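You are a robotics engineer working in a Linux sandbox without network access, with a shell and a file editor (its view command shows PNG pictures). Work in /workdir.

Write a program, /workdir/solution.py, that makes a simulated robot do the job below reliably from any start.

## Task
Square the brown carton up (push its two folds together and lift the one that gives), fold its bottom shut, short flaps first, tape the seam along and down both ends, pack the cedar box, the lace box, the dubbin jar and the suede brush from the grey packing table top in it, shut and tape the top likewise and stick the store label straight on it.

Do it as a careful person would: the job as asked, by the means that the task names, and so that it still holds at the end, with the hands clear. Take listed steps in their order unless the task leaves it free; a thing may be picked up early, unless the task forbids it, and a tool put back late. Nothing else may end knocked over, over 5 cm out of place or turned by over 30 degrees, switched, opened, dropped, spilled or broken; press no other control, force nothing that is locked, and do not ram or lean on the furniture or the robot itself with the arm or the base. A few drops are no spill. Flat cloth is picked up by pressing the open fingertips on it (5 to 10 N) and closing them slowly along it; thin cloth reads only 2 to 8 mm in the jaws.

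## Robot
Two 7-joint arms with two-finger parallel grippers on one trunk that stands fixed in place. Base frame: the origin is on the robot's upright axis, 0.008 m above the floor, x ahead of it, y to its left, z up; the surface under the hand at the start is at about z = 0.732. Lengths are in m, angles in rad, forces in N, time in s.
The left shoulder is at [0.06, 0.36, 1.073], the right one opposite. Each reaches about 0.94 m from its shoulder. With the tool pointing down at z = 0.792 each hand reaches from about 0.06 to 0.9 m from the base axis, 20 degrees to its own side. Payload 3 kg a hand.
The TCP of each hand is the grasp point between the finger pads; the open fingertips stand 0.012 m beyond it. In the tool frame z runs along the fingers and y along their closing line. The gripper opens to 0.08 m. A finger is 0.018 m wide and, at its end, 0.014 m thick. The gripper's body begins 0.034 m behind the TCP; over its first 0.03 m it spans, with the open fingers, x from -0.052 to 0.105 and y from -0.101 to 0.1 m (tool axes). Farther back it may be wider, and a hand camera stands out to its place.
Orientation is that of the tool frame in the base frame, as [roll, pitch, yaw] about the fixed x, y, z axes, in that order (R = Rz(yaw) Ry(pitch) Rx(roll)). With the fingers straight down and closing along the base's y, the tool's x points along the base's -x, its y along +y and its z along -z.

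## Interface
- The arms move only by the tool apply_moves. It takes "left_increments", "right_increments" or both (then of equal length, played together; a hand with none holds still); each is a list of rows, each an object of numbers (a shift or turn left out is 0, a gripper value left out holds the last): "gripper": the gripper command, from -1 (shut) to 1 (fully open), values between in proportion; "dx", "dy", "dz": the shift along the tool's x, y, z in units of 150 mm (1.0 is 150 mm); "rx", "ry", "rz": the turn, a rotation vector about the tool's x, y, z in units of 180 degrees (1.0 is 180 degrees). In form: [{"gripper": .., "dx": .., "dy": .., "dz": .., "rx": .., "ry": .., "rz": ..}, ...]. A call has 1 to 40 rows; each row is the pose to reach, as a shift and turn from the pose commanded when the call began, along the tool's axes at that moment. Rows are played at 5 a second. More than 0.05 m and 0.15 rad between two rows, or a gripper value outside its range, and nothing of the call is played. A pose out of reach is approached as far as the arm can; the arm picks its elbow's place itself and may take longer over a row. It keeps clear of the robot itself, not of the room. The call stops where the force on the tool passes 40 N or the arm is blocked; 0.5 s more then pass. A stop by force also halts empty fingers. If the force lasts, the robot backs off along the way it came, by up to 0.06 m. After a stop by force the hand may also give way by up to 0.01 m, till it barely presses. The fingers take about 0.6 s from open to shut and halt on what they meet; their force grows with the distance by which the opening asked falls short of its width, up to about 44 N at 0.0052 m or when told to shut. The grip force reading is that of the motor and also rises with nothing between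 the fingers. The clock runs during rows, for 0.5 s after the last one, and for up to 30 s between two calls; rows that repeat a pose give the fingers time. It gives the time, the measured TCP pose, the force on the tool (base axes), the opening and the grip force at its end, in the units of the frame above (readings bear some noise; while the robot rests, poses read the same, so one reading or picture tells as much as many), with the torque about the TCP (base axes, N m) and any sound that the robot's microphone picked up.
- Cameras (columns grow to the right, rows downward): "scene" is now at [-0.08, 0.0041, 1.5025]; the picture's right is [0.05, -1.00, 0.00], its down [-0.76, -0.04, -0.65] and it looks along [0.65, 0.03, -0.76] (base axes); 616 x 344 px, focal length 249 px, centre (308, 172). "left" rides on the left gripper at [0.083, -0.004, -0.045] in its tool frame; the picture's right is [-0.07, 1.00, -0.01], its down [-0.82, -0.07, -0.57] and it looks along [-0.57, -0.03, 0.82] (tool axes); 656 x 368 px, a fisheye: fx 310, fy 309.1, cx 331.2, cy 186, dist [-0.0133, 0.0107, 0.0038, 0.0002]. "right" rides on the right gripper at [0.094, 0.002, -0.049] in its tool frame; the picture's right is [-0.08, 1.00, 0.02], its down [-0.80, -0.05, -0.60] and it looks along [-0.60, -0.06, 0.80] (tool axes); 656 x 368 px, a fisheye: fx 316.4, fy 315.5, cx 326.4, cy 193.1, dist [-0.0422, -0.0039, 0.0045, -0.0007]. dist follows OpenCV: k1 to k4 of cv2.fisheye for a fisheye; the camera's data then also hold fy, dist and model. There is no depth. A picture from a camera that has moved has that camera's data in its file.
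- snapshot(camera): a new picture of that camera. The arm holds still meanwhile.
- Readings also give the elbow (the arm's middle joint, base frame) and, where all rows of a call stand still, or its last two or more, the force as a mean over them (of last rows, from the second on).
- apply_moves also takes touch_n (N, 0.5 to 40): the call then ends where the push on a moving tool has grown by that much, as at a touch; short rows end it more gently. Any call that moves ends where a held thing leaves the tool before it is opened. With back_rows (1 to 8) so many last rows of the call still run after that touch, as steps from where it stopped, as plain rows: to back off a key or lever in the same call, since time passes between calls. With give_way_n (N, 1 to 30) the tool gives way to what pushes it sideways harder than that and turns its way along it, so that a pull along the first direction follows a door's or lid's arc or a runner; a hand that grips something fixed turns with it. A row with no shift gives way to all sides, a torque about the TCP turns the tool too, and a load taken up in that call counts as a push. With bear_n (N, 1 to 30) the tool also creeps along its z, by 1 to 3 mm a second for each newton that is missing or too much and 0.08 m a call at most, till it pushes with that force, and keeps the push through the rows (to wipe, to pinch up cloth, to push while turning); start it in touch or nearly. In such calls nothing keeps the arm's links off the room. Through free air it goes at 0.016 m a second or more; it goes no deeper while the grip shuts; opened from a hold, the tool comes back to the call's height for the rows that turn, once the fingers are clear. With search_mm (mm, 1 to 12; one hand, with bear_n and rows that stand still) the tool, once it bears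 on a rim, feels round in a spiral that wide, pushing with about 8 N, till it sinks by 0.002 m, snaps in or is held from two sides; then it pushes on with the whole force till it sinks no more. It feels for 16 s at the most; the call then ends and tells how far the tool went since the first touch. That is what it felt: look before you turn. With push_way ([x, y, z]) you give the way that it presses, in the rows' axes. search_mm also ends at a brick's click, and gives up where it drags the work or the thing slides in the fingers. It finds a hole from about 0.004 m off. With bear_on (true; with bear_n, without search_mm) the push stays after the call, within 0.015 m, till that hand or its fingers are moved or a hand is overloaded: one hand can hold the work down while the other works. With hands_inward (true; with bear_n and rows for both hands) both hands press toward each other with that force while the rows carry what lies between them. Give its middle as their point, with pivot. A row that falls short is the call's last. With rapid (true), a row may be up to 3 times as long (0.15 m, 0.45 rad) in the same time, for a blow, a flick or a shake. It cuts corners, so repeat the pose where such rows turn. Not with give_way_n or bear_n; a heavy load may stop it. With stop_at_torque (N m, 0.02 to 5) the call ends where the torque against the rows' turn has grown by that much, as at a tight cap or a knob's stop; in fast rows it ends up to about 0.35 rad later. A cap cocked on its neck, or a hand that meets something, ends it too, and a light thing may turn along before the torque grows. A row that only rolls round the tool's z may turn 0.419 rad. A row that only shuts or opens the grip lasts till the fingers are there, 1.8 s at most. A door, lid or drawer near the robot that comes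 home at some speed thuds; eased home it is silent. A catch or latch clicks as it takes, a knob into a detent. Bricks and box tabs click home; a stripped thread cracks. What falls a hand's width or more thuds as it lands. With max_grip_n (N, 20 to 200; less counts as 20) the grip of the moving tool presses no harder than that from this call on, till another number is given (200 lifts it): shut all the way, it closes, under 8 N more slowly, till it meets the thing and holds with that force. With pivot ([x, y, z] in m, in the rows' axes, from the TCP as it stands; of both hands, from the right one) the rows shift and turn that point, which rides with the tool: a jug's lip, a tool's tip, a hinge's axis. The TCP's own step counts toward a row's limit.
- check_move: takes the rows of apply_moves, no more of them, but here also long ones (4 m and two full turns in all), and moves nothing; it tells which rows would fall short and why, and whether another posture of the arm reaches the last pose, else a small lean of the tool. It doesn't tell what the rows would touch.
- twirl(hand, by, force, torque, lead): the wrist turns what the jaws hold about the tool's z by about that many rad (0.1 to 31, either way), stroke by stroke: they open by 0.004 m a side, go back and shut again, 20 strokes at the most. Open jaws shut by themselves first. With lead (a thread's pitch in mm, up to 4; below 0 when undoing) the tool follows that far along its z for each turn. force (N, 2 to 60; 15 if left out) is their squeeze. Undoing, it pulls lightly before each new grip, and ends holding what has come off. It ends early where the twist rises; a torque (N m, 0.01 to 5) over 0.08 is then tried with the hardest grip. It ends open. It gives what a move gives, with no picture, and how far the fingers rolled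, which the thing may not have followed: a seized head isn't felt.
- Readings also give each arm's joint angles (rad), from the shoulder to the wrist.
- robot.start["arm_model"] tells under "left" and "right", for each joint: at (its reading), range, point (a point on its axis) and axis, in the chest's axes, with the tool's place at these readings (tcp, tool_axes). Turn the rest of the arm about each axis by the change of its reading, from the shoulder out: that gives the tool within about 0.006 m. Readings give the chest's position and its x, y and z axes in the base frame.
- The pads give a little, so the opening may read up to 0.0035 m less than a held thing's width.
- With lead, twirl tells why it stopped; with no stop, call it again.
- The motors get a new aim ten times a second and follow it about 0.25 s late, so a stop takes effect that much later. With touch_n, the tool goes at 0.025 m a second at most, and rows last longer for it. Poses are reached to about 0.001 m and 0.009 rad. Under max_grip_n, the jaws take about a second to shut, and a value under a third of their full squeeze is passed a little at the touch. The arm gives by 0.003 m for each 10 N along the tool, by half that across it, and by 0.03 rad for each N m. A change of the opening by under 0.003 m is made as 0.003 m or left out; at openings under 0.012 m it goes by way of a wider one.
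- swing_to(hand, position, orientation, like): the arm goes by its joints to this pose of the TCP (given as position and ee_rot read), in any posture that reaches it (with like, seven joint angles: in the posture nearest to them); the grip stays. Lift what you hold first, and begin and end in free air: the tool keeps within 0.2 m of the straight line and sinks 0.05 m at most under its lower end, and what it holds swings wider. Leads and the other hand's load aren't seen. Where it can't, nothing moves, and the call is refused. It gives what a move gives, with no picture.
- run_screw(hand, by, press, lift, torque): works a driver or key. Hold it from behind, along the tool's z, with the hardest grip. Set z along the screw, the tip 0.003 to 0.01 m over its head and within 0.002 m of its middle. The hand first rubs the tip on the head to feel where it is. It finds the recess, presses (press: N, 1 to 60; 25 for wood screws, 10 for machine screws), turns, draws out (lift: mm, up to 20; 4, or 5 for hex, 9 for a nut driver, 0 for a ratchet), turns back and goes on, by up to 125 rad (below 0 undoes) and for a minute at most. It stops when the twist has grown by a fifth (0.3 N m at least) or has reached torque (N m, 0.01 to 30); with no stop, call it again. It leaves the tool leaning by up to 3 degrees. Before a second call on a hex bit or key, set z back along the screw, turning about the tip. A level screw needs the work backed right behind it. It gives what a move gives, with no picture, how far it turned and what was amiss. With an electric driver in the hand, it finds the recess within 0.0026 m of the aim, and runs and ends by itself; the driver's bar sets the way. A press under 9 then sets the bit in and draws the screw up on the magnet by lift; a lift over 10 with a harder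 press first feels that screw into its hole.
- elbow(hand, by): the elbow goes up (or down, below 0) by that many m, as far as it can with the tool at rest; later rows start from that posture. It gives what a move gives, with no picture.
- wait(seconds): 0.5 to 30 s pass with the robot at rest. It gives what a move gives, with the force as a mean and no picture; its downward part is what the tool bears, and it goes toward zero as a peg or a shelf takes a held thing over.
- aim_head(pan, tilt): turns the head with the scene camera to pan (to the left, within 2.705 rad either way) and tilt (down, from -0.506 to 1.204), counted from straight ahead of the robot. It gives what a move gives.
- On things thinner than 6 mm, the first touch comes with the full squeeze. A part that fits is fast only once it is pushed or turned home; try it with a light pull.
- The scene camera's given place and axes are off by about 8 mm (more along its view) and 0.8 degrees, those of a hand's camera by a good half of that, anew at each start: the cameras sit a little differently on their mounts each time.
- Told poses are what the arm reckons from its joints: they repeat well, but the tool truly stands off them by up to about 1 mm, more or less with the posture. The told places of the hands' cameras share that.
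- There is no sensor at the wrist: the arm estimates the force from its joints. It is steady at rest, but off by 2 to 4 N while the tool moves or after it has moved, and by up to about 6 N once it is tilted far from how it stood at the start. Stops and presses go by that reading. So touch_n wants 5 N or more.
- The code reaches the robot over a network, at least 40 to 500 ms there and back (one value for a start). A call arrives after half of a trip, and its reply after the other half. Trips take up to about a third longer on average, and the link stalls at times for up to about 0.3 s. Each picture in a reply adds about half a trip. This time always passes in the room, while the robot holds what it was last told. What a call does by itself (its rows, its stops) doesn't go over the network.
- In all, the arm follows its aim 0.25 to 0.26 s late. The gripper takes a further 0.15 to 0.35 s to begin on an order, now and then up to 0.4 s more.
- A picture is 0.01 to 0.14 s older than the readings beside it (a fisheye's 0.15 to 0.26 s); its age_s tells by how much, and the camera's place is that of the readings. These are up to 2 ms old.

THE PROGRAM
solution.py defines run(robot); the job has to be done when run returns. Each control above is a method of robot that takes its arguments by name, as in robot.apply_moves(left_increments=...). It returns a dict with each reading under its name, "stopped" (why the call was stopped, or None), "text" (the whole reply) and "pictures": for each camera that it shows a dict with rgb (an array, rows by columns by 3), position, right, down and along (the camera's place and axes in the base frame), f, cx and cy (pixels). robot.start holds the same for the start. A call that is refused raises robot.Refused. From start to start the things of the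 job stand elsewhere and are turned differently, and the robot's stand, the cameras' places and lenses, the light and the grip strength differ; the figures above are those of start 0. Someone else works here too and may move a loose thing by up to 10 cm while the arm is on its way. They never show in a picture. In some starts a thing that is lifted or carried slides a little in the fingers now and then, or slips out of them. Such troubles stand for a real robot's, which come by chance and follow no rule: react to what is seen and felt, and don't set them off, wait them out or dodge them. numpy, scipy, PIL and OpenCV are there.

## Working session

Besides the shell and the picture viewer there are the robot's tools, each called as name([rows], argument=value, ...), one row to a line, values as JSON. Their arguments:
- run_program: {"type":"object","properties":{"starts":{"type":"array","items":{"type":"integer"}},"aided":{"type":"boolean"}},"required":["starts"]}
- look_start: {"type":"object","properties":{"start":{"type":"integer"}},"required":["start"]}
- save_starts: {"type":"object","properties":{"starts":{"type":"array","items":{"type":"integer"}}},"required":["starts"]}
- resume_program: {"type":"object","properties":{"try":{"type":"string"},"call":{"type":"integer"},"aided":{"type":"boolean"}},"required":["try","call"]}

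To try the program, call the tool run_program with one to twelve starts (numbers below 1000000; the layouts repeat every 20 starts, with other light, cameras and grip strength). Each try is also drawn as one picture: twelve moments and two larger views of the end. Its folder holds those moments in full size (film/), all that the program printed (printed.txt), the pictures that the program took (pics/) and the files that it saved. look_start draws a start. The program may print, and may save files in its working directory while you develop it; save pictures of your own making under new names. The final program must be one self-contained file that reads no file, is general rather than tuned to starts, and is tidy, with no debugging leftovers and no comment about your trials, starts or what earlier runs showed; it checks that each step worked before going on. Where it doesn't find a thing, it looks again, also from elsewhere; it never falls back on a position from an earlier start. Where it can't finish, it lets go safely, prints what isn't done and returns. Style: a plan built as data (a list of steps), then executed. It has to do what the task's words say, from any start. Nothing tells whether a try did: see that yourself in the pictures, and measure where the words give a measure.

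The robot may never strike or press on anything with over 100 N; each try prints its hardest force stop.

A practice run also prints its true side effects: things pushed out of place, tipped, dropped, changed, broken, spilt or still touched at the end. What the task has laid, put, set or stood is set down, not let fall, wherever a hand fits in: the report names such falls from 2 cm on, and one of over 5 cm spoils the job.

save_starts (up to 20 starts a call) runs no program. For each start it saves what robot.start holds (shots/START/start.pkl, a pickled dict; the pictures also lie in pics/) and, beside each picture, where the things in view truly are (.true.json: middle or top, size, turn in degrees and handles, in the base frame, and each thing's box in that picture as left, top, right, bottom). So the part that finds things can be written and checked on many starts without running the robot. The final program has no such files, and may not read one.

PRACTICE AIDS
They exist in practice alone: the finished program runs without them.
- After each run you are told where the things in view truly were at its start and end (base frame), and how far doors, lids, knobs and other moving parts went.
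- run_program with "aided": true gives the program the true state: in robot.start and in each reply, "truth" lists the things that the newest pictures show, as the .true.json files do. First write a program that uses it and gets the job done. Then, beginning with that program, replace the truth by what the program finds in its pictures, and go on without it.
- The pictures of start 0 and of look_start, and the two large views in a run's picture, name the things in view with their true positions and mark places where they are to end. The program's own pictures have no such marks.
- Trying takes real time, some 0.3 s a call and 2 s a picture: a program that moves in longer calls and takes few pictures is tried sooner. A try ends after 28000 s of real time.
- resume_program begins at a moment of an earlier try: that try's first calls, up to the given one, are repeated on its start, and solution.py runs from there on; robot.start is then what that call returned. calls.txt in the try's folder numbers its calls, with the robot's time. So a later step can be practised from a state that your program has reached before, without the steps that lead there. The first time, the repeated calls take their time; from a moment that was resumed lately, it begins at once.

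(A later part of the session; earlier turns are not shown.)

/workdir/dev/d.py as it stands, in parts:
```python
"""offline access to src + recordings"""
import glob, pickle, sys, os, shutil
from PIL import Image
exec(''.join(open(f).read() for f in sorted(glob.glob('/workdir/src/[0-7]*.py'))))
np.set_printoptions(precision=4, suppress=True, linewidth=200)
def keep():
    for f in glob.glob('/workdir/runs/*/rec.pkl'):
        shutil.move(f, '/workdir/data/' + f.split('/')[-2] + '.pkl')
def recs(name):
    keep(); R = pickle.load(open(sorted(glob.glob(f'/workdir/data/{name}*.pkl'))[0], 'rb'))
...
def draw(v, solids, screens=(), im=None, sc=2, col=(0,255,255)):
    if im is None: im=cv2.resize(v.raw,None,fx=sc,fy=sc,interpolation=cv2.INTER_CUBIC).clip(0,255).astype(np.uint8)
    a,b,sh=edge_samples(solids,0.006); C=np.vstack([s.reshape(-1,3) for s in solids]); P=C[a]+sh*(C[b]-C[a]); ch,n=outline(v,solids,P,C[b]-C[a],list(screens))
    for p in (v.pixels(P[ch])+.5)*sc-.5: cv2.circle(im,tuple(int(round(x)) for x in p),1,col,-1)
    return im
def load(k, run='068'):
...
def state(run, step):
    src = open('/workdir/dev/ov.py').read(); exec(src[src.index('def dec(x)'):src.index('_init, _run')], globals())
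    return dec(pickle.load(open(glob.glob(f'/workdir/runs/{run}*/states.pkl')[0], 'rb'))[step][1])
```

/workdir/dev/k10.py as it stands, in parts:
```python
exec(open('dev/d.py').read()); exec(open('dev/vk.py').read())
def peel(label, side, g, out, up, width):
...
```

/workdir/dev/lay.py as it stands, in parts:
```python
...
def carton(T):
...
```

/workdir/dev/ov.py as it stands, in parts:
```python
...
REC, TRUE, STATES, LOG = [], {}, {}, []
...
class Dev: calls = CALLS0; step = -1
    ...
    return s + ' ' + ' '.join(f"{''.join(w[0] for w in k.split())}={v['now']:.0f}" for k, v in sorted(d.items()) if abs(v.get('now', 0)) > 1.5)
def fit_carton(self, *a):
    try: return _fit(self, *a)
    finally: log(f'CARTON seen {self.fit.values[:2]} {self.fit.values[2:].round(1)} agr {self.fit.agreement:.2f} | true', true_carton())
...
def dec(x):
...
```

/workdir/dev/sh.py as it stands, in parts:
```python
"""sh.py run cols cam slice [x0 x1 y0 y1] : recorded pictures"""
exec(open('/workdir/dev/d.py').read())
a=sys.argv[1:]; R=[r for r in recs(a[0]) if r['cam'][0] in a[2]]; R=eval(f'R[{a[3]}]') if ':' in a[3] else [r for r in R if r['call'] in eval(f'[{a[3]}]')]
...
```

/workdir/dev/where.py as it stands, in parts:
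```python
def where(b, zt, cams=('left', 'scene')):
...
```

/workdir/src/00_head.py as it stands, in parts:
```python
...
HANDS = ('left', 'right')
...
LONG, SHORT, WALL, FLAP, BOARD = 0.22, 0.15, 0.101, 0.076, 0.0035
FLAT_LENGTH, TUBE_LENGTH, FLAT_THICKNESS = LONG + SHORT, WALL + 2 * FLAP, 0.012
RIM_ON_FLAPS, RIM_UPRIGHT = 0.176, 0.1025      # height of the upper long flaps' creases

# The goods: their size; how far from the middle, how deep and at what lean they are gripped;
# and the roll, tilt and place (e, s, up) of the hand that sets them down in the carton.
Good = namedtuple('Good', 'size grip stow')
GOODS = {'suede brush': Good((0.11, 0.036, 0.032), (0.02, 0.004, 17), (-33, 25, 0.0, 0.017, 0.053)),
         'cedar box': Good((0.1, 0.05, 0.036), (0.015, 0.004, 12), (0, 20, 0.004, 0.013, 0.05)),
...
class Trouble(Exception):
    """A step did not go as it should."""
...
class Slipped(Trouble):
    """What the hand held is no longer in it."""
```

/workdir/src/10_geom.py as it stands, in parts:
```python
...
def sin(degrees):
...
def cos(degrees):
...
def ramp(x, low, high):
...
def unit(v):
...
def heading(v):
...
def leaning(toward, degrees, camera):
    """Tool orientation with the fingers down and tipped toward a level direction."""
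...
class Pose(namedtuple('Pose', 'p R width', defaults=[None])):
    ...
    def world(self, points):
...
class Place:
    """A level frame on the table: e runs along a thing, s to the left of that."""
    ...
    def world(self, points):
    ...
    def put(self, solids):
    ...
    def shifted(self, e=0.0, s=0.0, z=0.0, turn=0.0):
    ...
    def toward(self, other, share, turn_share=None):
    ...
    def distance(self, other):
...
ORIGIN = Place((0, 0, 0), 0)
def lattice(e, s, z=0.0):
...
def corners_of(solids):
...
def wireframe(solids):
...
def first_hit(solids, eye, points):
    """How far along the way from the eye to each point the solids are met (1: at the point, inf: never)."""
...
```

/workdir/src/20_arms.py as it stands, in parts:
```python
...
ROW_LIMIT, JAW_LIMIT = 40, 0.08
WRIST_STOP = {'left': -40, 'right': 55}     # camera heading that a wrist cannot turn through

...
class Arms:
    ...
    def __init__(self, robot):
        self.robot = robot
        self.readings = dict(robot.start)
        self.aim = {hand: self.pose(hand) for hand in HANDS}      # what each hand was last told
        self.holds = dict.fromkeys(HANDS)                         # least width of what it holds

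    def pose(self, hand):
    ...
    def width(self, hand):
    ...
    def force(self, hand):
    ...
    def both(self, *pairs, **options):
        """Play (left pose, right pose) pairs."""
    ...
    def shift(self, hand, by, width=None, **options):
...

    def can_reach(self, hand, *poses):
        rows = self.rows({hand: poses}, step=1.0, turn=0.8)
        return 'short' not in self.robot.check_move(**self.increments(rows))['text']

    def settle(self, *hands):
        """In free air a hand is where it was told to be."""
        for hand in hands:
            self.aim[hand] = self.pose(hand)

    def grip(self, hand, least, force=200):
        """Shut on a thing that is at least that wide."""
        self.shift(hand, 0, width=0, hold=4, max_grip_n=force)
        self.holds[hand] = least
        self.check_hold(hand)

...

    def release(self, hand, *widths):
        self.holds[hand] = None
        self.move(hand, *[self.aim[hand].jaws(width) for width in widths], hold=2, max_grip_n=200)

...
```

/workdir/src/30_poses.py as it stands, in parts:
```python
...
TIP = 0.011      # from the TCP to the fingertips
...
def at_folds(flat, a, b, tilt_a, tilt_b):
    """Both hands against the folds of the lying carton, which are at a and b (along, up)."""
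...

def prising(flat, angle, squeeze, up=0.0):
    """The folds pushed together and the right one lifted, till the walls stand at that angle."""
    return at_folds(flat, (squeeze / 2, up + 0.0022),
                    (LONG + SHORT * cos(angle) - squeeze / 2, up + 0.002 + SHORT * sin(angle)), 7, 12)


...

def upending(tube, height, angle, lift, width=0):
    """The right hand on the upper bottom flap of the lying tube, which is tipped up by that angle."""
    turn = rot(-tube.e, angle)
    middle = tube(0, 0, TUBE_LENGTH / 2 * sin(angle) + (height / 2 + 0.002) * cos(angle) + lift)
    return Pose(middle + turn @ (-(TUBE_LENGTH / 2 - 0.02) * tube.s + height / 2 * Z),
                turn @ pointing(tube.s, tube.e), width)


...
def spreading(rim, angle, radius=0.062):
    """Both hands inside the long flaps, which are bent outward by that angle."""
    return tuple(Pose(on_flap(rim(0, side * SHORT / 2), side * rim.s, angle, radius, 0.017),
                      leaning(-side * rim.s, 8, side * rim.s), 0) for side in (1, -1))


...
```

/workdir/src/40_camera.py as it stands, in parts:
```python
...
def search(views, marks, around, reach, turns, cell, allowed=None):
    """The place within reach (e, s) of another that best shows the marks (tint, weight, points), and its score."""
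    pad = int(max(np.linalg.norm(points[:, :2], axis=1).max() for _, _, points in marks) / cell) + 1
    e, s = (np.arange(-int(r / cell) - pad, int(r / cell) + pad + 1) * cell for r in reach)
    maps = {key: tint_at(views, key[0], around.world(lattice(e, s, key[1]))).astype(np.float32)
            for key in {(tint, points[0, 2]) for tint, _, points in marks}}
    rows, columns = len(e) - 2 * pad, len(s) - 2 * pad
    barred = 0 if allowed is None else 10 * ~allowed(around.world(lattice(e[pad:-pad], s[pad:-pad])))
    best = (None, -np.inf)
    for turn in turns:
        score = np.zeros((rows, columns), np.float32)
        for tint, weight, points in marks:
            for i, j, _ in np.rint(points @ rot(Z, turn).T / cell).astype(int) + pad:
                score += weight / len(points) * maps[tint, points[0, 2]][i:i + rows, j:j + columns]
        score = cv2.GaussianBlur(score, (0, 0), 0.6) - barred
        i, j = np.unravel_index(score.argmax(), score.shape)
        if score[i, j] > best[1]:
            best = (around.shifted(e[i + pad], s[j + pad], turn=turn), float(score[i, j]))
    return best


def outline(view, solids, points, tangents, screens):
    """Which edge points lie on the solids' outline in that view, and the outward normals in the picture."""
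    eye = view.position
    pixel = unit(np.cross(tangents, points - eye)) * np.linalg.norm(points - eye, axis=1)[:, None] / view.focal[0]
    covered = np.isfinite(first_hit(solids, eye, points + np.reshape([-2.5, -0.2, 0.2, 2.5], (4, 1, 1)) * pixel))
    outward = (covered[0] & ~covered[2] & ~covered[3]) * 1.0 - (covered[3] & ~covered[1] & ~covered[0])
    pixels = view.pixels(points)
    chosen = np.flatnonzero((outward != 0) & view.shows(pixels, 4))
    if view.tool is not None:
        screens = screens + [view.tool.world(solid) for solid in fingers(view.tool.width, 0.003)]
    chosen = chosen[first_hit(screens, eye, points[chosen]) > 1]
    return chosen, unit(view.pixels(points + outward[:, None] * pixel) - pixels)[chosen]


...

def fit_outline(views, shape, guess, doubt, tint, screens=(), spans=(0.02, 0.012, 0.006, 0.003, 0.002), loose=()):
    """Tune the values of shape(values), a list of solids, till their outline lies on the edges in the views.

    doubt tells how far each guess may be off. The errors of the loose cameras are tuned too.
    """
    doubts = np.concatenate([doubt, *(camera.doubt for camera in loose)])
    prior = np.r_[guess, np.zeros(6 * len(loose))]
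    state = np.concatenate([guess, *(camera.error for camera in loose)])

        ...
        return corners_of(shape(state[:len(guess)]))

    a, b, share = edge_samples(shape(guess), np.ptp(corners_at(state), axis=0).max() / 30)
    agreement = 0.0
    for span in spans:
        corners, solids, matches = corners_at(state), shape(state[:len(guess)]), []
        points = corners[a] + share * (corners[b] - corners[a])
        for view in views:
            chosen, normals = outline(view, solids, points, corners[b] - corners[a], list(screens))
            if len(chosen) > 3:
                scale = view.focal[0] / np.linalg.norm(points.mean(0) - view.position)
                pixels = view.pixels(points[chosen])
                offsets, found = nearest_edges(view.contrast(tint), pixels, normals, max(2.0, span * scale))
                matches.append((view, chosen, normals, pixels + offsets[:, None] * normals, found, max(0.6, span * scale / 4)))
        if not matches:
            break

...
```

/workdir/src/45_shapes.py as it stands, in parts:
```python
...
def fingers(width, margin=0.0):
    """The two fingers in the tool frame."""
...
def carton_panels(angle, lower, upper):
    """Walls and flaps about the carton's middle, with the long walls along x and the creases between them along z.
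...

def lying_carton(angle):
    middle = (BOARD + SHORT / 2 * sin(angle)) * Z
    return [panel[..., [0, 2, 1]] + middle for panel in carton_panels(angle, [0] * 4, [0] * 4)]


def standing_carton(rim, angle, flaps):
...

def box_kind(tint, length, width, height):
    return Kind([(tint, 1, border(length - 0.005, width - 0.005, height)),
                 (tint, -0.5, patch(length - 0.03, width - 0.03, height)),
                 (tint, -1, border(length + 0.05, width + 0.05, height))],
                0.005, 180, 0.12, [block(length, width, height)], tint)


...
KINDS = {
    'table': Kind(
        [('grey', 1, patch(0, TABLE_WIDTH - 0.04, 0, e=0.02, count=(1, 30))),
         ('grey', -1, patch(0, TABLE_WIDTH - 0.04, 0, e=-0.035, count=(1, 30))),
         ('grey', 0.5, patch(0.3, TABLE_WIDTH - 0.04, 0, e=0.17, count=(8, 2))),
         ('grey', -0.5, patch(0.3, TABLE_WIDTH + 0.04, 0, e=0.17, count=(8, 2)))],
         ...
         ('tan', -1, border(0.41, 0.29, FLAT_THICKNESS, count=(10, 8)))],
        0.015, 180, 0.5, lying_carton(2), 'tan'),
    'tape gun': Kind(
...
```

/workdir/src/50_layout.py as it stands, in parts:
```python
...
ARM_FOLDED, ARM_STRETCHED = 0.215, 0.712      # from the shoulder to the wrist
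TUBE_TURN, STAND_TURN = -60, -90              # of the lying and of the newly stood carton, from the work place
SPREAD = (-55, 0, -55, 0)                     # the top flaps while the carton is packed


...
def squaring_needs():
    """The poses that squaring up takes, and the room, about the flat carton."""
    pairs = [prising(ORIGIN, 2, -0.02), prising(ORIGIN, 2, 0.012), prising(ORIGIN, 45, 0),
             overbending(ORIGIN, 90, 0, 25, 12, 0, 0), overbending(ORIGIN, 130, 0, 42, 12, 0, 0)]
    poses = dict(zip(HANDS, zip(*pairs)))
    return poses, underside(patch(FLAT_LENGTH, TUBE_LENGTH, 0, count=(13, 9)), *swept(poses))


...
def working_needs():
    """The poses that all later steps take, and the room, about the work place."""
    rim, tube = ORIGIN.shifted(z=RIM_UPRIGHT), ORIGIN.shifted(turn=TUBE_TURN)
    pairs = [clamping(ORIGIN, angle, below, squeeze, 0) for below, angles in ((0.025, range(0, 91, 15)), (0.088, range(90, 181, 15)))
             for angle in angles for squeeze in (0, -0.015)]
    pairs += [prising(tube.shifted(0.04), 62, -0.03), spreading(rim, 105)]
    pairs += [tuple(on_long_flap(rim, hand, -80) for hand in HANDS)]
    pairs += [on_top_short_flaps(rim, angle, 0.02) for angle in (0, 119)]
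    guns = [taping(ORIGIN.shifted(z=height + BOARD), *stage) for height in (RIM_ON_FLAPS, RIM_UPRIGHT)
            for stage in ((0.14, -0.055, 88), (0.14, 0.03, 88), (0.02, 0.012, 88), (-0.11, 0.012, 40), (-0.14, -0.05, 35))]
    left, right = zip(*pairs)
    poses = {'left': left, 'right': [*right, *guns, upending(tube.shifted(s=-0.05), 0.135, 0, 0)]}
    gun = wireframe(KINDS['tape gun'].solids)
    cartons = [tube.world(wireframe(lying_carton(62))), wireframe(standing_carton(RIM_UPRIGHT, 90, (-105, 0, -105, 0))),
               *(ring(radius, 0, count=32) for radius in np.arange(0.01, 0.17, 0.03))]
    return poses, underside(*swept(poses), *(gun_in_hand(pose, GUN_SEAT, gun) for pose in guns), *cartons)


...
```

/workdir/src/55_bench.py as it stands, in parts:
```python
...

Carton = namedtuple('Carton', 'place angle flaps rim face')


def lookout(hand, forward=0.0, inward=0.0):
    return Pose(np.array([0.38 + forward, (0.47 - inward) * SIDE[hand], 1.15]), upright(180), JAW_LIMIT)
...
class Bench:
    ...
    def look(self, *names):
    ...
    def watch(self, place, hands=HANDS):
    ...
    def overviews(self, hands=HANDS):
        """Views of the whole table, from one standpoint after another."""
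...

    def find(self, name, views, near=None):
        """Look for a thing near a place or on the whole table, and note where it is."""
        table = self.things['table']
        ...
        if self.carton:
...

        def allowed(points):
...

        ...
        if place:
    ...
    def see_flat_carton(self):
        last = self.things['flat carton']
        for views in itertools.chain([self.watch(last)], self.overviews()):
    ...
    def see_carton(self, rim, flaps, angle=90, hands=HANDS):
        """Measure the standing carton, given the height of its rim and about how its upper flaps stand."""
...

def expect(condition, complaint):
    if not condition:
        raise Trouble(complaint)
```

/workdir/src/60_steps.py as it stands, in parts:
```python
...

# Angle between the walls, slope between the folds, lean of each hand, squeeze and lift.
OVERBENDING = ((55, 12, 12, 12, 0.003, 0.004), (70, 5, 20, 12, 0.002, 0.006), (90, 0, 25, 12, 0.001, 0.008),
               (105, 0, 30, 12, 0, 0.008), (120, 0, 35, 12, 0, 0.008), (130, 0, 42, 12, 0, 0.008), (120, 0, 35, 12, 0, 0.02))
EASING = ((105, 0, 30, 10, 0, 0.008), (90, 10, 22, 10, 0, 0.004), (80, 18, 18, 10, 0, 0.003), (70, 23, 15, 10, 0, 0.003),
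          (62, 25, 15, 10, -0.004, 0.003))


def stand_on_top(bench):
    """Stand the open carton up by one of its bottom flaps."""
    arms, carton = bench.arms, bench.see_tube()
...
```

```bash
cd /workdir && cp -r src src_075 && python3 - <<'E'
import re
def sub(f, a, b, n=1):
    s = open(f).read(); assert s.count(a) >= 1, (f, a); open(f, 'w').write(s.replace(a, b) if n == 0 else s.replace(a, b, n))
def between(f, a, b, new):
    s = open(f).read(); i = s.index(a); j = s.index(b, i) if b else len(s); open(f, 'w').write(s[:i] + new + s[j:])
open('/workdir/dev/ed.py', 'w').write('''
import glob
def _f(f): return glob.glob(f'/workdir/src/{f}*')[0] if f[:2].isdigit() else f
def sub(f, a, b, every=False):
    f = _f(f); s = open(f).read(); assert s.count(a) == 1 or every and s.count(a), (f, a, s.count(a)); open(f, 'w').write(s.replace(a, b))
def between(f, a, b, new):
    f = _f(f); s = open(f).read(); i = s.index(a); j = s.index(b, i + 1) if b else len(s); open(f, 'w').write(s[:i] + new + s[j:])
''')
E
python3 - <<'E'
exec(open('/workdir/dev/ed.py').read())
# ---- arms: holds
sub('20', "WRIST_STOP = {", "Hold = namedtuple('Hold', 'least_width put_back')\nWRIST_STOP = {")
sub('20', "# least width of what it holds", "# what each hand holds")
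between('20', "    def can_reach(", "    def settle(", "")
between('20', "    def grip(", "    def release(", '''    def shut(self, hand, force=200):
        """Shut the jaws, and tell how wide they stay."""
        self.shift(hand, 0, width=0, hold=4, max_grip_n=force)
        return self.width(hand)

    def pinch_flap(self, hand):
        expect(self.shut(hand) > 0.001, 'the flap is not between the fingers')
        self.holds[hand] = Hold(0.001, lambda: self.release(hand, 0.04))

    def check_hold(self, hand):
        if self.holds[hand] and self.width(hand) < self.holds[hand].least_width:
            self.holds[hand] = None
            raise Slipped(f'the {hand} hand is empty')

''')
sub('00', '''    """What the hand held is no longer in it."""
''', '''    """What the hand held is no longer in it."""


def expect(condition, complaint):
    if not condition:
        raise Trouble(complaint)
''')
between('55', "\n\ndef expect(", None, "\n")
# ---- poses
between('30', "def prising(", "def upending(", '''def prising(flat, angle, squeeze, up=0.0, bite=0.0):
    """The folds pushed together and the right one lifted, till the walls stand at that angle.

    The fingertips' edges have to meet the folds level with the creases, or the carton locks; bite raises the right one.
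    """
    return at_folds(flat, (squeeze / 2, up + BOARD + 0.001),
                    (LONG + SHORT * cos(angle) - squeeze / 2, up + BOARD + 0.0013 + SHORT * sin(angle) + bite), 7, 12)


def overbending(flat, angle, slope, tilt_a, tilt_b, squeeze, lift):
    """The open carton between the hands, with the line between its folds rising at that slope."""
    diagonal = np.array([LONG + SHORT * cos(angle), SHORT * sin(angle)])
    rocked = max(heading(diagonal) - slope, 0)
    a = np.array([LONG - LONG * cos(rocked), LONG * sin(rocked) + lift + BOARD])
    b = a + (np.linalg.norm(diagonal) - squeeze) * np.array([cos(slope), sin(slope)])
    return at_folds(flat, a, b, tilt_a, tilt_b)


''')
sub('30', "leaning(-side * rim.s, 8, side * rim.s), 0) for side in (1, -1))", "leaning(-side * rim.s, 18 - 10 * ramp(angle, 0, 45), side * rim.s), 0) for side in (1, -1))")
E
cat > dev/x3.py <<'E'

def tflat(bench):
    bench.look('scene'); T = TRUE
    l, k = np.array(T['brown carton left wall']['centre']), np.array(T['brown carton back wall']['centre']); u = unit((k - l) * [1, 1, 0]); c = l + 0.11 * u; c[2] = bench.work.origin[2]
    return Place(c, heading(u))
def exp(bench):
    arms = bench.arms; flat = tflat(bench)
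    def tell(tag):
        bench.look(); t = TRUE['brown carton left wall']; a = np.array(t['axis']); tips = [arms.pose(h).world([-0.009, 0, TIP]) for h in HANDS]
        print(tag, arms.force('left').round(), arms.force('right').round(), 'lw', t['now'], 'axis', a, round(heading(a)), 'hands', round(heading(tips[0] - tips[1])), 'along', [round((p - t['centre']) @ a * 1000) for p in tips])
    arms.both(prising(flat, 2, -0.03, 0.12), prising(flat, 2, -0.02, 0.03))
    arms.both(prising(flat, 2, -0.016, 0.005), step=0.005)
    arms.both(prising(flat, 2, -0.013), prising(flat, 2, 0.01), step=0.002, hold=1)
    arms.both(*[prising(flat, *s) for s in ((6, 0.011), (13, 0.009), (20, 0.006), (28, 0.004))], step=0.005, hold=2); tell(28)
    arms.both(prising(flat, 45, 0.003), *[overbending(flat, *s) for s in ((55, 12, 12, 12, 0.003, 0.004), (70, 5, 18, 14, 0.002, 0.006), (90, 0, 25, 16, 0.001, 0.008))], step=0.008); tell(90)
    arms.both(*[overbending(flat, *s) for s in ((105, 0, 30, 16, 0, 0.008), (120, 0, 35, 16, 0, 0.008), (127, 0, 40, 16, 0, 0.008))], step=0.008, hold=1); tell(127)
    tube = bench.work.shifted(turn=-50); end = tube.shifted(0.04)
    arms.both(overbending(flat, 115, 0, 33, 16, 0, 0.05), step=0.008); tell('up')
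    arms.both(*[overbending(flat.toward(end, share), 115, 0, 33, 16, 0, 0.05) for share in np.linspace(0, 1, 10)], step=0.01, turn=0.05); tell('carried')
    arms.both(*[overbending(end, *s) for s in ((105, 0, 30, 14, 0, 0.008), (90, 10, 22, 12, 0, 0.003))], step=0.008); tell('90')
    arms.both(*[overbending(end, *s) for s in ((80, 20, 15, 12, 0, 0.002), (72, 26, 9, 12, 0, 0.002))], prising(end, 64, 0, 0.001), step=0.008); tell(64)
    arms.both(prising(end, 58, -0.005, 0.002), prising(end, 58, -0.04, 0.006), step=0.008); tell('off')
E
EXP=dev/x3.py python3 build.py 075_start113 3
```

```text
resume 075_start113 call 54
```

resume_program(try="075_start113", call=54, aided=true)

```text
start 113: the program ran to its end; ended at 143 s after 36 calls; force stops 0; side effects: none; picture: runs/077_start113/film.png
truly, at the start (base frame, m): brown carton middle [0.45, 0.117, 0.746], turned -69.0 degrees; cedar box middle [0.621, 0.551, 0.763], turned -12.0 degrees; brown carton inside top [0.408, 0.101, 0.823], turned -69.0 degrees; lace box middle [0.605, 0.301, 0.758], turned 87.0 degrees; dubbin jar middle [0.514, 0.465, 0.767], turned 62.0 degrees; suede brush middle [0.454, 0.321, 0.761], turned 11.0 degrees; store label middle [0.644, -0.357, 0.82], turned -73.0 degrees; brown carton back bottom flap middle [0.42, -0.055, 0.756], turned to 0.0 degrees (shut 90.0, open 0.0); brown carton back wall middle [0.503, -0.023, 0.756], turned to 178.0 degrees (shut 90.0, open 0.0); brown carton front bottom flap middle [0.367, 0.086, 0.746], turned to 0.0 degrees (shut 90.0, open 0.0); red tape gun middle [0.512, -0.213, 0.774], turned 14.0 degrees; brown carton left bottom flap middle [0.358, 0.12, 0.753], turned to 0.0 degrees (shut 90.0, open 0.0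); brown carton back top flap middle [0.586, 0.008, 0.756], turned to 0.0 degrees (shut 90.0, open 0.0); brown carton left wall middle [0.437, 0.15, 0.753], turned to 2.0 degrees (shut 90.0, open 0.0); brown carton left top flap middle [0.517, 0.18, 0.753], turned to 0.0 degrees (shut 90.0, open 0.0); store box lid middle [0.851, 0.539, 0.871], turned -82.0 degrees
truly, at the end (base frame, m): brown carton middle [0.513, 0.095, 0.837], turned -44.0 degrees; cedar box middle [0.621, 0.551, 0.763], turned -12.0 degrees; brown carton inside top [0.527, 0.02, 0.881], turned -44.0 degrees; lace box middle [0.599, 0.361, 0.758], turned 97.0 degrees; brown carton back wall middle [0.623, -0.011, 0.84], turned to 124.8 degrees (shut 90.0, open 0.0); brown carton back bottom flap middle [0.562, -0.075, 0.84], turned to 0.1 degrees (shut 90.0, open 0.0); brown carton back top flap middle [0.685, 0.053, 0.84], turned to 0.0 degrees (shut 90.0, open 0.0); brown carton right wall middle [0.613, -0.001, 0.746], turned to 55.2 degrees (shut 90.0, open 0.0); brown carton left wall middle [0.523, 0.086, 0.931], turned to 55.2 degrees (shut 90.0, open 0.0); brown carton right bottom flap middle [0.554, -0.062, 0.746], turned to 0.0 degrees (shut 90.0, open 0.0); brown carton right top flap middle [0.672, 0.06, 0.746], turned to -0.0 degrees (shut 90.0, open 0.0); brown carton left bottom flap middle [0.464, 0.025, 0.931], turned to 0.0 degrees (shut 90.0, open 0.0); brown carton left top flap middle [0.582, 0.147, 0.931], turned to 0.0 degrees (shut 90.0, open 0.0); brown carton front bottom flap middle [0.451, 0.031, 0.837], turned to -0.0 degrees (shut 90.0, open 0.0); brown carton front top flap middle [0.575, 0.159, 0.837], turned to 0.0 degrees (shut 90.0, open 0.0); red tape gun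 middle [0.512, -0.213, 0.774], turned 14.0 degrees
truly, parts that move: brown carton back bottom flap turns from 90 (shut) to 0 (open) degrees: 0 at the start, 0 to 0.1 on the way, 0.1 at the end; brown carton back wall turns from 90 (shut) to 0 (open) degrees: 178 at the start, 51.2 to 178 on the way, 124.8 at the end; brown carton front bottom flap turns from 90 (shut) to 0 (open) degrees: 0 at the start, 0 to 0 on the way, -0 at the end; brown carton left bottom flap turns from 90 (shut) to 0 (open) degrees: 0 at the start, 0 to 0 on the way, 0 at the end; brown carton back top flap turns from 90 (shut) to 0 (open) degrees: 0 at the start, 0 to 0 on the way, 0 at the end; brown carton left wall turns from 90 (shut) to 0 (open) degrees: 2 at the start, 2 to 128.8 on the way, 55.2 at the end; brown carton left top flap turns from 90 (shut) to 0 (open) degrees: 0 at the start, 0 to 0 on the way, 0 at the end; brown carton front top flap turns from 90 (shut) to 0 (open) degrees: 0 at the start, 0 to 0 on the way, 0 at the end
28 [1. 7. 1.] [ 0. -8.  2.] lw 27.8 axis [-1.   -0.02  0.  ] -179 hands 91 along [-1, -1]
90 [ 0.  2. -1.] [ 1. -2. -0.] lw 91.6 axis [-1.   -0.02  0.  ] -179 hands 91 along [-2, 0]
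127 [-0.  2.  2.] [-1. -0. -0.] lw 128.8 axis [-1.   -0.02 -0.01] -179 hands 91 along [-1, 0]
up [-0.  3. -0.] [-1. -2. -0.] lw 116.4 axis [-1.   -0.02 -0.01] -179 hands 91 along [-1, 0]
carried [-1.  3. -1.] [ 1. -1. -2.] lw 117.1 axis [-0.72 -0.7   0.  ] -136 hands 134 along [-2, 0]
90 [1. 0. 3.] [ 0. -0. -0.] lw 56.7 axis [-0.69 -0.72  0.  ] -134 hands 134 along [-6, 3]
64 [-1. -0.  2.] [-1.  1.  1.] lw 55.2 axis [-0.69 -0.72  0.  ] -134 hands 134 along [-6, 3]
off [ 1. -0.  2.] [0. 1. 0.] lw 55.2 axis [-0.69 -0.72  0.  ] -134 hands 134 along [-7, 5]
The carton is packed, taped and labelled.
```

```bash
cd /workdir && python3 - <<'E'
exec(open('/workdir/dev/ed.py').read())
between('dev/x3.py', "    arms.both(*[overbending(end, *s) for s in ((105", None, '''    for s in ((115, 0, 33, 16, 0, 0.012), (115, 12, 33, 12, 0, 0.004), (115, 24, 33, 8, 0, 0.001), (112, 35, 33, 6, 0, 0.001), (100, 34, 22, 6, 0, 0.001), (88, 32, 11, 8, 0, 0.001)):
        arms.both(overbending(end, *s), step=0.008); tell(s); print(TRUE['brown carton']['tilt'], TRUE['brown carton']['call'] - Dev.calls)
    arms.both(prising(end, 76, 0, 0.001), prising(end, 64, 0, 0.001), step=0.008); tell(64)
    arms.both(prising(end, 56, -0.005, 0.002), prising(end, 56, -0.04, 0.006), step=0.008); tell('off')
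''')
sub('dev/x3.py', "'axis', a, round", "'axis', round")
E
EXP=dev/x3.py python3 build.py 075_start113 3
```

```text
resume 075_start113 call 54
```

resume_program(try="075_start113", call=54, aided=true)

```text
start 113: the program ran to its end; ended at 154 s after 56 calls; force stops 0; side effects: none; picture: runs/078_start113/film.png
truly, at the start (base frame, m): brown carton middle [0.45, 0.117, 0.746], turned -69.0 degrees; cedar box middle [0.621, 0.551, 0.763], turned -12.0 degrees; brown carton inside top [0.408, 0.101, 0.823], turned -69.0 degrees; lace box middle [0.605, 0.301, 0.758], turned 87.0 degrees; dubbin jar middle [0.514, 0.465, 0.767], turned 62.0 degrees; suede brush middle [0.454, 0.321, 0.761], turned 11.0 degrees; store label middle [0.644, -0.357, 0.82], turned -73.0 degrees; brown carton back bottom flap middle [0.42, -0.055, 0.756], turned to 0.0 degrees (shut 90.0, open 0.0); brown carton back wall middle [0.503, -0.023, 0.756], turned to 178.0 degrees (shut 90.0, open 0.0); brown carton front bottom flap middle [0.367, 0.086, 0.746], turned to 0.0 degrees (shut 90.0, open 0.0); red tape gun middle [0.512, -0.213, 0.774], turned 14.0 degrees; brown carton left bottom flap middle [0.358, 0.12, 0.753], turned to 0.0 degrees (shut 90.0, open 0.0); brown carton back top flap middle [0.586, 0.008, 0.756], turned to 0.0 degrees (shut 90.0, open 0.0); brown carton left wall middle [0.437, 0.15, 0.753], turned to 2.0 degrees (shut 90.0, open 0.0); brown carton left top flap middle [0.517, 0.18, 0.753], turned to 0.0 degrees (shut 90.0, open 0.0); store box lid middle [0.851, 0.539, 0.871], turned -82.0 degrees
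truly, at the end (base frame, m): brown carton middle [0.495, 0.108, 0.746], turned -44.0 degrees; cedar box middle [0.621, 0.551, 0.763], turned -12.0 degrees; lace box middle [0.599, 0.361, 0.758], turned 97.0 degrees; brown carton right wall middle [0.606, 0.001, 0.809], turned to 55.8 degrees (shut 90.0, open 0.0); brown carton left wall middle [0.445, 0.156, 0.812], turned to 55.8 degrees (shut 90.0, open 0.0); brown carton back wall middle [0.556, 0.049, 0.874], turned to 124.2 degrees (shut 90.0, open 0.0); brown carton left top flap middle [0.504, 0.217, 0.812], turned to -0.0 degrees (shut 90.0, open 0.0); brown carton right bottom flap middle [0.547, -0.06, 0.809], turned to 0.0 degrees (shut 90.0, open 0.0); brown carton right top flap middle [0.665, 0.063, 0.809], turned to 0.0 degrees (shut 90.0, open 0.0); brown carton left bottom flap middle [0.386, 0.094, 0.812], turned to -0.0 degrees (shut 90.0, open 0.0); brown carton back bottom flap middle [0.494, -0.015, 0.874], turned to 0.0 degrees (shut 90.0, open 0.0); brown carton back top flap middle [0.617, 0.113, 0.874], turned to 0.0 degrees (shut 90.0, open 0.0); brown carton front top flap middle [0.556, 0.172, 0.747], turned to 1.2 degrees (shut 90.0, open 0.0); brown carton front bottom flap middle [0.433, 0.044, 0.747], turned to 0.8 degrees (shut 90.0, open 0.0); red tape gun middle [0.512, -0.213, 0.774], turned 14.0 degrees; leaflet middle [0.886, 0.137, 0.877], turned -74.0 degrees
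truly, parts that move: brown carton back bottom flap turns from 90 (shut) to 0 (open) degrees: 0 at the start, 0 to 0 on the way, 0 at the end; brown carton back wall turns from 90 (shut) to 0 (open) degrees: 178 at the start, 46 to 178 on the way, 124.2 at the end; brown carton front bottom flap turns from 90 (shut) to 0 (open) degrees: 0 at the start, 0 to 0.8 on the way, 0.8 at the end; brown carton left bottom flap turns from 90 (shut) to 0 (open) degrees: 0 at the start, 0 to 0 on the way, -0 at the end; brown carton back top flap turns from 90 (shut) to 0 (open) degrees: 0 at the start, 0 to 0 on the way, 0 at the end; brown carton left wall turns from 90 (shut) to 0 (open) degrees: 2 at the start, 2 to 134 on the way, 55.8 at the end; brown carton left top flap turns from 90 (shut) to 0 (open) degrees: 0 at the start, 0 to 0 on the way, -0 at the end; brown carton front top flap turns from 90 (shut) to 0 (open) degrees: 0 at the start, 0 to 1.2 on the way, 1.2 at the end
28 [2. 7. 0.] [ 0. -8.  2.] lw 27.7 axis -179 hands 91 along [-2, -1]
90 [-0.  3. -0.] [ 0. -3. -1.] lw 91.8 axis -179 hands 91 along [-1, 0]
127 [1. 2. 2.] [-1. -0.  0.] lw 128.7 axis -179 hands 91 along [-1, 0]
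up [ 0.  2. -0.] [-1. -2. -0.] lw 116.7 axis -179 hands 91 along [-1, 0]
carried [-1.  3. -0.] [ 0. -1. -2.] lw 116.9 axis -136 hands 134 along [-2, -1]
(115, 0, 33, 16, 0, 0.012) [-0.  1.  3.] [ 1. -0.  1.] lw 117.1 axis -135 hands 134 along [-2, -1]
42 0
(115, 12, 33, 12, 0, 0.004) [-1.  3.  3.] [ 1. -2. -0.] lw 118.9 axis -135 hands 134 along [-1, -1]
30 0
(115, 24, 33, 8, 0, 0.001) [-1.  1.  2.] [ 1. -2.  0.] lw 129.6 axis -135 hands 134 along [-1, -1]
17 0
(112, 35, 33, 6, 0, 0.001) [-4.  4.  1.] [ 4. -5.  2.] lw 134.0 axis -135 hands 134 along [-2, -2]
4 0
(100, 34, 22, 6, 0, 0.001) [-2.  3.  3.] [ 2. -2. -0.] lw 124.8 axis -135 hands 134 along [-2, -3]
2 0
(88, 32, 11, 8, 0, 0.001) [-0.  1.  2.] [-3.  2.  8.] lw 100.0 axis -134 hands 134 along [-5, 0]
0 0
64 [-0. -1.  2.] [ 5. -5. 30.] lw 75.8 axis -134 hands 135 along [-6, 0]
off [-0. -1.  2.] [-0.  0.  0.] lw 55.8 axis -134 hands 134 along [-10, 1]
The carton is packed, taped and labelled.
```

```bash
cd /workdir
python3 - <<'E'
exec(open('/workdir/dev/ed.py').read())
# ---- one model for the carton in every stance
between('45', "def lying_carton(", "def box_kind(", '''class Carton(namedtuple('Carton', 'place stance angle flaps', defaults=[90, OPEN])):
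    """The carton: 'lying' on a long wall, 'on flaps' with its bottom up, 'on end' or 'upright', and its upper flaps."""

    @property
    def rim(self):
        return self.place.shifted(z=RIM_UPRIGHT if self.stance == 'upright' else RIM_ON_FLAPS)

    @property
    def face(self):
        return self.rim.shifted(z=BOARD)

    @property
    def solids(self):
        panels = np.array(carton_panels(self.angle, SHUT if self.stance == 'upright' else OPEN, self.flaps))
        if self.stance == 'lying':
            return self.place.put(panels[..., [0, 2, 1]] + (BOARD + SHORT / 2 * sin(self.angle)) * Z)
        if self.stance == 'on end':
            return self.place.put(panels[..., [2, 1, 0]] + [(FLAP - BOARD) / 2, 0, LONG / 2 + BOARD])
        return self.rim.put(panels - WALL / 2 * Z)


''')
sub('45', "lying_carton(2), 'tan')", "Carton(ORIGIN, 'lying', FLAT_ANGLE).solids, 'tan')")
sub('00', "FLAT_LENGTH, TUBE_LENGTH, FLAT_THICKNESS = LONG + SHORT, WALL + 2 * FLAP, 0.012", "FLAT_LENGTH, TUBE_LENGTH, FLAT_THICKNESS, FLAT_ANGLE = LONG + SHORT, WALL + 2 * FLAP, 0.012, 2")
sub('00', "# height of the upper long flaps' creases\n", """# height of the upper long flaps' creases

# About how far the upper flaps (right long, far short, left long, near short) are folded in at each stage.
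OPEN, SHORTS_IN, HALF_SHUT, SHUT = (0, 0, 0, 0), (0, 58, 0, 58), (48, 90, 44, 90), (90, 90, 90, 90)
SPREAD, SPREAD_SHORTS_IN = (-50, 0, -50, 0), (-50, 58, -50, 58)
""")
sub('50', "SPREAD = (-55, 0, -55, 0)                     # the top flaps while the carton is packed\n", "")
sub('50', "TUBE_TURN, STAND_TURN = -60, -90", "TUBE_TURN, STAND_TURN = -50, -90")
sub('50', "tube.world(wireframe(lying_carton(62))), wireframe(standing_carton(RIM_UPRIGHT, 90, (-105, 0, -105, 0))),", "wireframe(Carton(tube, 'lying', 55).solids), wireframe(Carton(ORIGIN, 'upright', 90, (-105, 0, -105, 0)).solids),")
sub('50', "prising(tube.shifted(0.04), 62, -0.03)", "overbending(tube.shifted(0.035), *EASING[-1]), overbending(tube.shifted(0.015), *EASING[-1])")
sub('50', "overbending(ORIGIN, 90, 0, 25, 12, 0, 0), overbending(ORIGIN, 130, 0, 42, 12, 0, 0)]", "*(overbending(ORIGIN, *stage) for stage in OVERBENDING[::2])]")
sub('30', "def upending(", '''# Angle between the walls, slope between the folds, lean of each hand, squeeze and lift.
OVERBENDING = ((55, 12, 12, 12, 0.003, 0.004), (70, 5, 18, 14, 0.002, 0.006), (90, 0, 25, 16, 0.001, 0.008),
               (108, 0, 31, 16, 0, 0.008), (126, 0, 40, 16, 0, 0.008))
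CARRYING = (115, 0, 33, 16, 0, 0.05)
EASING = ((115, 0, 33, 16, 0, 0.015), (115, 12, 38, 12, 0, 0.004), (105, 18, 36, 12, 0, 0.002), (95, 22, 32, 12, 0, 0.002),
          (85, 25, 27, 12, 0, 0.002), (75, 27, 21, 12, 0, 0.002))


def upending(''')
between('45', "def find(", None, '''def find(name, views, around, reach, allowed=lambda points: True):
    """Where the views show that thing within reach (e, s) of a place, or None."""
    kind, false_leads = KINDS[name], []
    step = np.degrees(2 * kind.cell / max(np.linalg.norm(points[:, :2], axis=1).max() for _, _, points in kind.marks))

    def open_to_search(points):
        return allowed(points) & np.all([np.linalg.norm(points - lead, axis=-1) > 0.04 for lead in false_leads], axis=0)

    for _ in range(4):
        lead, _ = search(views, kind.marks, around, reach, np.arange(-kind.sweep / 2, kind.sweep / 2, step), kind.cell, open_to_search)
        place, score = search(views, kind.marks, lead, [3 * kind.cell] * 2, np.linspace(-step, step, 9), kind.cell / 2)
        place.info = (score, 0)  # DEV
        if score < kind.least:
            break
        if not kind.tint:
            return place
        fit = fit_outline(views, lambda v: Place(v[:3], v[3]).put(kind.outline or kind.solids), place.values,
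                          [0.02, 0.02, 0.0002, 8], kind.tint, spans=(2 * kind.cell, kind.cell, 0.003, 0.002))
        if fit.agreement > 0.33:
            place = Place(fit.values[:3], fit.values[3]); place.info = (score, fit.agreement); return place  # DEV
            return Place(fit.values[:3], fit.values[3])
        false_leads.append(lead.origin)
    return None


''')
sub('55', "Carton = namedtuple('Carton', 'place angle flaps rim face')\n\n\n", "")
between('55', "    def fit_carton(", None, '''    def see_carton(self, *guesses, hands=HANDS):
        """Measure the carton. Each guess tells how it may have changed since it was last seen."""
        guesses = [self.carton._replace(**changes) for changes in guesses or [{}]]
        for views in itertools.chain([self.watch(guesses[0].place, hands)], self.overviews(hands)):
            fits = [fit_carton(views, guess) for guess in guesses]
            if max(fit.agreement for fit in fits) < 0.7:
                fits += [fit_carton(views, relocated(views, guess)) for guess in guesses]
            best = max(fits, key=lambda fit: fit.agreement)
            self.fits = fits  # DEV
            if best.agreement > 0.55:
                self.carton = best.values
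                return self.carton
        raise Trouble('the carton does not look as it should')


''')
sub('45', "def find(", '''def relocated(views, carton):
    """The carton at the place near its last one where the views show most of it."""
    points = corners_of(carton._replace(place=ORIGIN).solids[::3])[::4]
    marks = [('tan', 1, point[None]) for point in points + 0.012 * unit(points.mean(0) - points)]
    return carton._replace(place=search(views, marks, carton.place, (0.15, 0.15), range(-50, 51, 5), 0.01)[0])


def fit_carton(views, guess):
    """The carton that is like the guess and lies best on the edges in the views."""
    def carton_of(values):
        return Carton(Place([*values[:2], guess.place.origin[2]], values[2]), guess.stance, values[3], values[4:])

    flap_doubts = [1 if flap > 85 or guess.stance == 'lying' else 10 for flap in guess.flaps]
    fit = fit_outline(views, lambda values: carton_of(values).solids, [*guess.place.values[[0, 1, 3]], guess.angle, *guess.flaps],
                      [0.02, 0.02, 8, 2 if guess.angle > 84 else 8, *flap_doubts], 'tan')
    return fit._replace(values=carton_of(fit.values))


def find(''')
sub('40', "def outline(view, solids, points, tangents, screens):", "def outline(view, solids, points, tangents):")
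sub('40', """        screens = screens + [view.tool.world(solid) for solid in fingers(view.tool.width, 0.003)]
    chosen = chosen[first_hit(screens, eye, points[chosen]) > 1]""", """        chosen = chosen[first_hit([view.tool.world(finger) for finger in fingers(view.tool.width, 0.003)], eye, points[chosen]) > 1]""")
sub('40', "tint, screens=(), spans", "tint, spans"); sub('40', ", list(screens))", ")")
sub('40', "10 * ~allowed(around.world(lattice(e[pad:-pad], s[pad:-pad])))", "np.where(allowed(around.world(lattice(e[pad:-pad], s[pad:-pad]))), 0, 10)")
sub('/workdir/dev/d.py', "C[b]-C[a],list(screens))", "C[b]-C[a])")
E
cat > dev/v3.py <<'E'
"""how well does agreement tell carton hypotheses apart?"""
exec(open('dev/d.py').read()); import time
def oldstate(run, step):
    src = open('/workdir/dev/ov.py').read(); g = dict(globals(), Carton=lambda *a: a); exec(src[src.index('def dec(x)'):src.index('_init, _run')], g)
    return g['dec'](pickle.load(open(f'/workdir/runs/{run}/states.pkl', 'rb'))[step][1])
F = 'on flaps'; U = 'upright'
CASES = {2: [('lying', 2, OPEN), ('lying', 25, OPEN), ('lying', 52, OPEN)], 3: [('lying', 52, OPEN), ('lying', 25, OPEN), ('lying', 2, OPEN), (F, 70, OPEN)], 4: [(F, 70, OPEN), ('lying', 55, OPEN), (F, 87, SHORTS_IN)], 5: [(F, 87, SHORTS_IN), (F, 87, OPEN)],
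  6: [(F, 87, SHORTS_IN), (F, 87, HALF_SHUT), (F, 87, (48, 88, 0, 88))], 7: [(F, 88, HALF_SHUT), (F, 88, SHORTS_IN), (F, 88, (48, 88, 0, 88)), (F, 88, SHUT)], 8: [(F, 88, SHUT), (F, 88, HALF_SHUT), ('on end', 90, SHUT), (U, 90, OPEN)], 9: [(U, 90, OPEN), (F, 90, SHUT), ('on end', 90, SHUT), (U, 90, SPREAD)],
  10: [(U, 90, SPREAD), (U, 90, OPEN), (U, 90, SPREAD_SHORTS_IN)], 15: [(U, 90, SPREAD_SHORTS_IN), (U, 90, SPREAD), (U, 90, HALF_SHUT)], 16: [(U, 90, HALF_SHUT), (U, 90, SPREAD_SHORTS_IN), (U, 90, (48, 88, -50, 88)), (U, 90, SHUT)], 17: [(U, 90, SHUT), (U, 90, HALF_SHUT)]}
for k in (112, 119):
    RR = recs(f'075_start{k}')
    for tag, H in CASES.items():
        R = [r for r in RR if r['tag'] == tag][-3:]
        if len(R) < 3: continue
        V = views(R); st = oldstate(f'075_start{k}', tag + 1); p = st['carton'][0] if tag > 2 else st['things']['flat carton']
        for v in V: v.camera.error = st['cameras'][v.name].error
        t = time.time(); fs = [fit_carton(V, Carton(p.shifted(0.008, -0.008, turn=3), *h)) for h in H]
        print(k, tag, *[f"{f.agreement:.2f} {f.values.angle:.0f} {np.round(f.values.flaps).astype(int).tolist()} |".replace(', ', ',') for f in fs], end='')
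        f = fit_carton(V, relocated(V, Carton(p.shifted(0.07, -0.06, turn=25), *H[0]))); print(f' far {f.agreement:.2f} {f.values.place.distance(p) * 1000:.0f}mm')
E
python3 dev/v3.py
```

```text
112 2 0.94 2 [0,0,0,0] | 0.95 2 [0,0,0,0] | 0.10 61 [0,0,0,0] | far 0.10 58mm
112 3 0.93 53 [0,0,0,-1] | 0.94 53 [0,0,0,0] | 0.31 -3 [0,0,0,0] | 0.12 64 [3,-3,-21,-2] | far 0.10 55mm
112 4 0.82 67 [0,0,0,5] | 0.08 62 [0,0,0,0] | 0.71 68 [0,58,0,52] | far 0.83 0mm
112 5 0.82 87 [1,61,2,57] | 0.78 86 [1,8,2,14] | far 0.81 0mm
112 6 0.81 87 [0,58,-1,58] | 0.69 86 [1,90,61,90] | 0.80 86 [0,88,-1,88] | far 0.81 0mm
112 7 0.86 89 [59,90,45,90] | 0.65 88 [5,60,10,58] | 0.77 88 [59,88,11,88] | 0.70 87 [90,90,90,90] | far 0.85 0mm
112 8 0.79 87 [90,90,90,90] | 0.69 88 [83,90,58,90] | 0.28 90 [90,90,90,90] | 0.77 87 [1,3,1,1] | far 0.79 0mm
112 9 0.80 92 [1,1,2,2] | 0.70 93 [90,90,90,90] | 0.27 92 [90,90,90,90] | 0.54 92 [-48,1,-51,0] | far 0.80 0mm
112 10 0.80 93 [-49,1,-49,0] | 0.68 93 [0,0,2,1] | 0.66 93 [-49,58,-49,58] | far 0.81 0mm
112 15 0.85 93 [-48,62,-50,62] | 0.64 93 [-49,-16,-50,29] | 0.52 92 [27,90,88,90] | far 0.85 0mm
112 16 0.84 93 [49,90,44,90] | 0.38 93 [-50,59,-53,58] | 0.57 92 [49,88,-50,88] | 0.68 93 [90,90,90,90] | far 0.84 0mm
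112 17 0.80 93 [90,90,90,90] | 0.79 93 [81,90,88,90] | far 0.81 0mm
119 2 1.00 3 [0,0,0,0] | 1.00 3 [0,0,0,0] | 0.12 62 [0,0,0,0] | far 0.10 53mm
119 3 0.89 45 [0,0,1,0] | 0.96 44 [0,0,0,0] | 0.32 1 [0,0,0,0] | 0.13 55 [-4,-2,9,29] | far 0.89 0mm
119 4 0.76 68 [-1,-3,2,-2] | 0.07 61 [0,0,0,0] | 0.39 80 [7,58,1,58] | far 0.75 0mm
119 5 0.77 87 [0,55,3,62] | 0.72 87 [0,4,3,12] | far 0.77 0mm
119 6 0.75 88 [-4,58,-1,59] | 0.66 88 [-1,90,48,90] | 0.68 88 [50,88,-2,88] | far 0.74 0mm
119 7 0.84 88 [53,90,44,90] | 0.68 87 [1,66,12,58] | 0.76 88 [53,88,12,88] | 0.71 87 [90,90,90,90] | far 0.86 0mm
119 8 0.73 87 [90,90,90,90] | 0.61 88 [62,90,51,90] | 0.38 91 [90,90,90,90] | 0.76 88 [0,3,2,0] | far 0.73 0mm
119 9 0.73 93 [-2,1,-1,-1] | 0.69 93 [90,90,90,90] | 0.37 92 [90,90,90,90] | 0.55 93 [-45,1,-46,-1] | far 0.73 0mm
119 10 0.87 92 [-51,0,-48,0] | 0.64 92 [0,1,1,0] | 0.62 92 [-50,58,-48,58] | far 0.86 0mm
```

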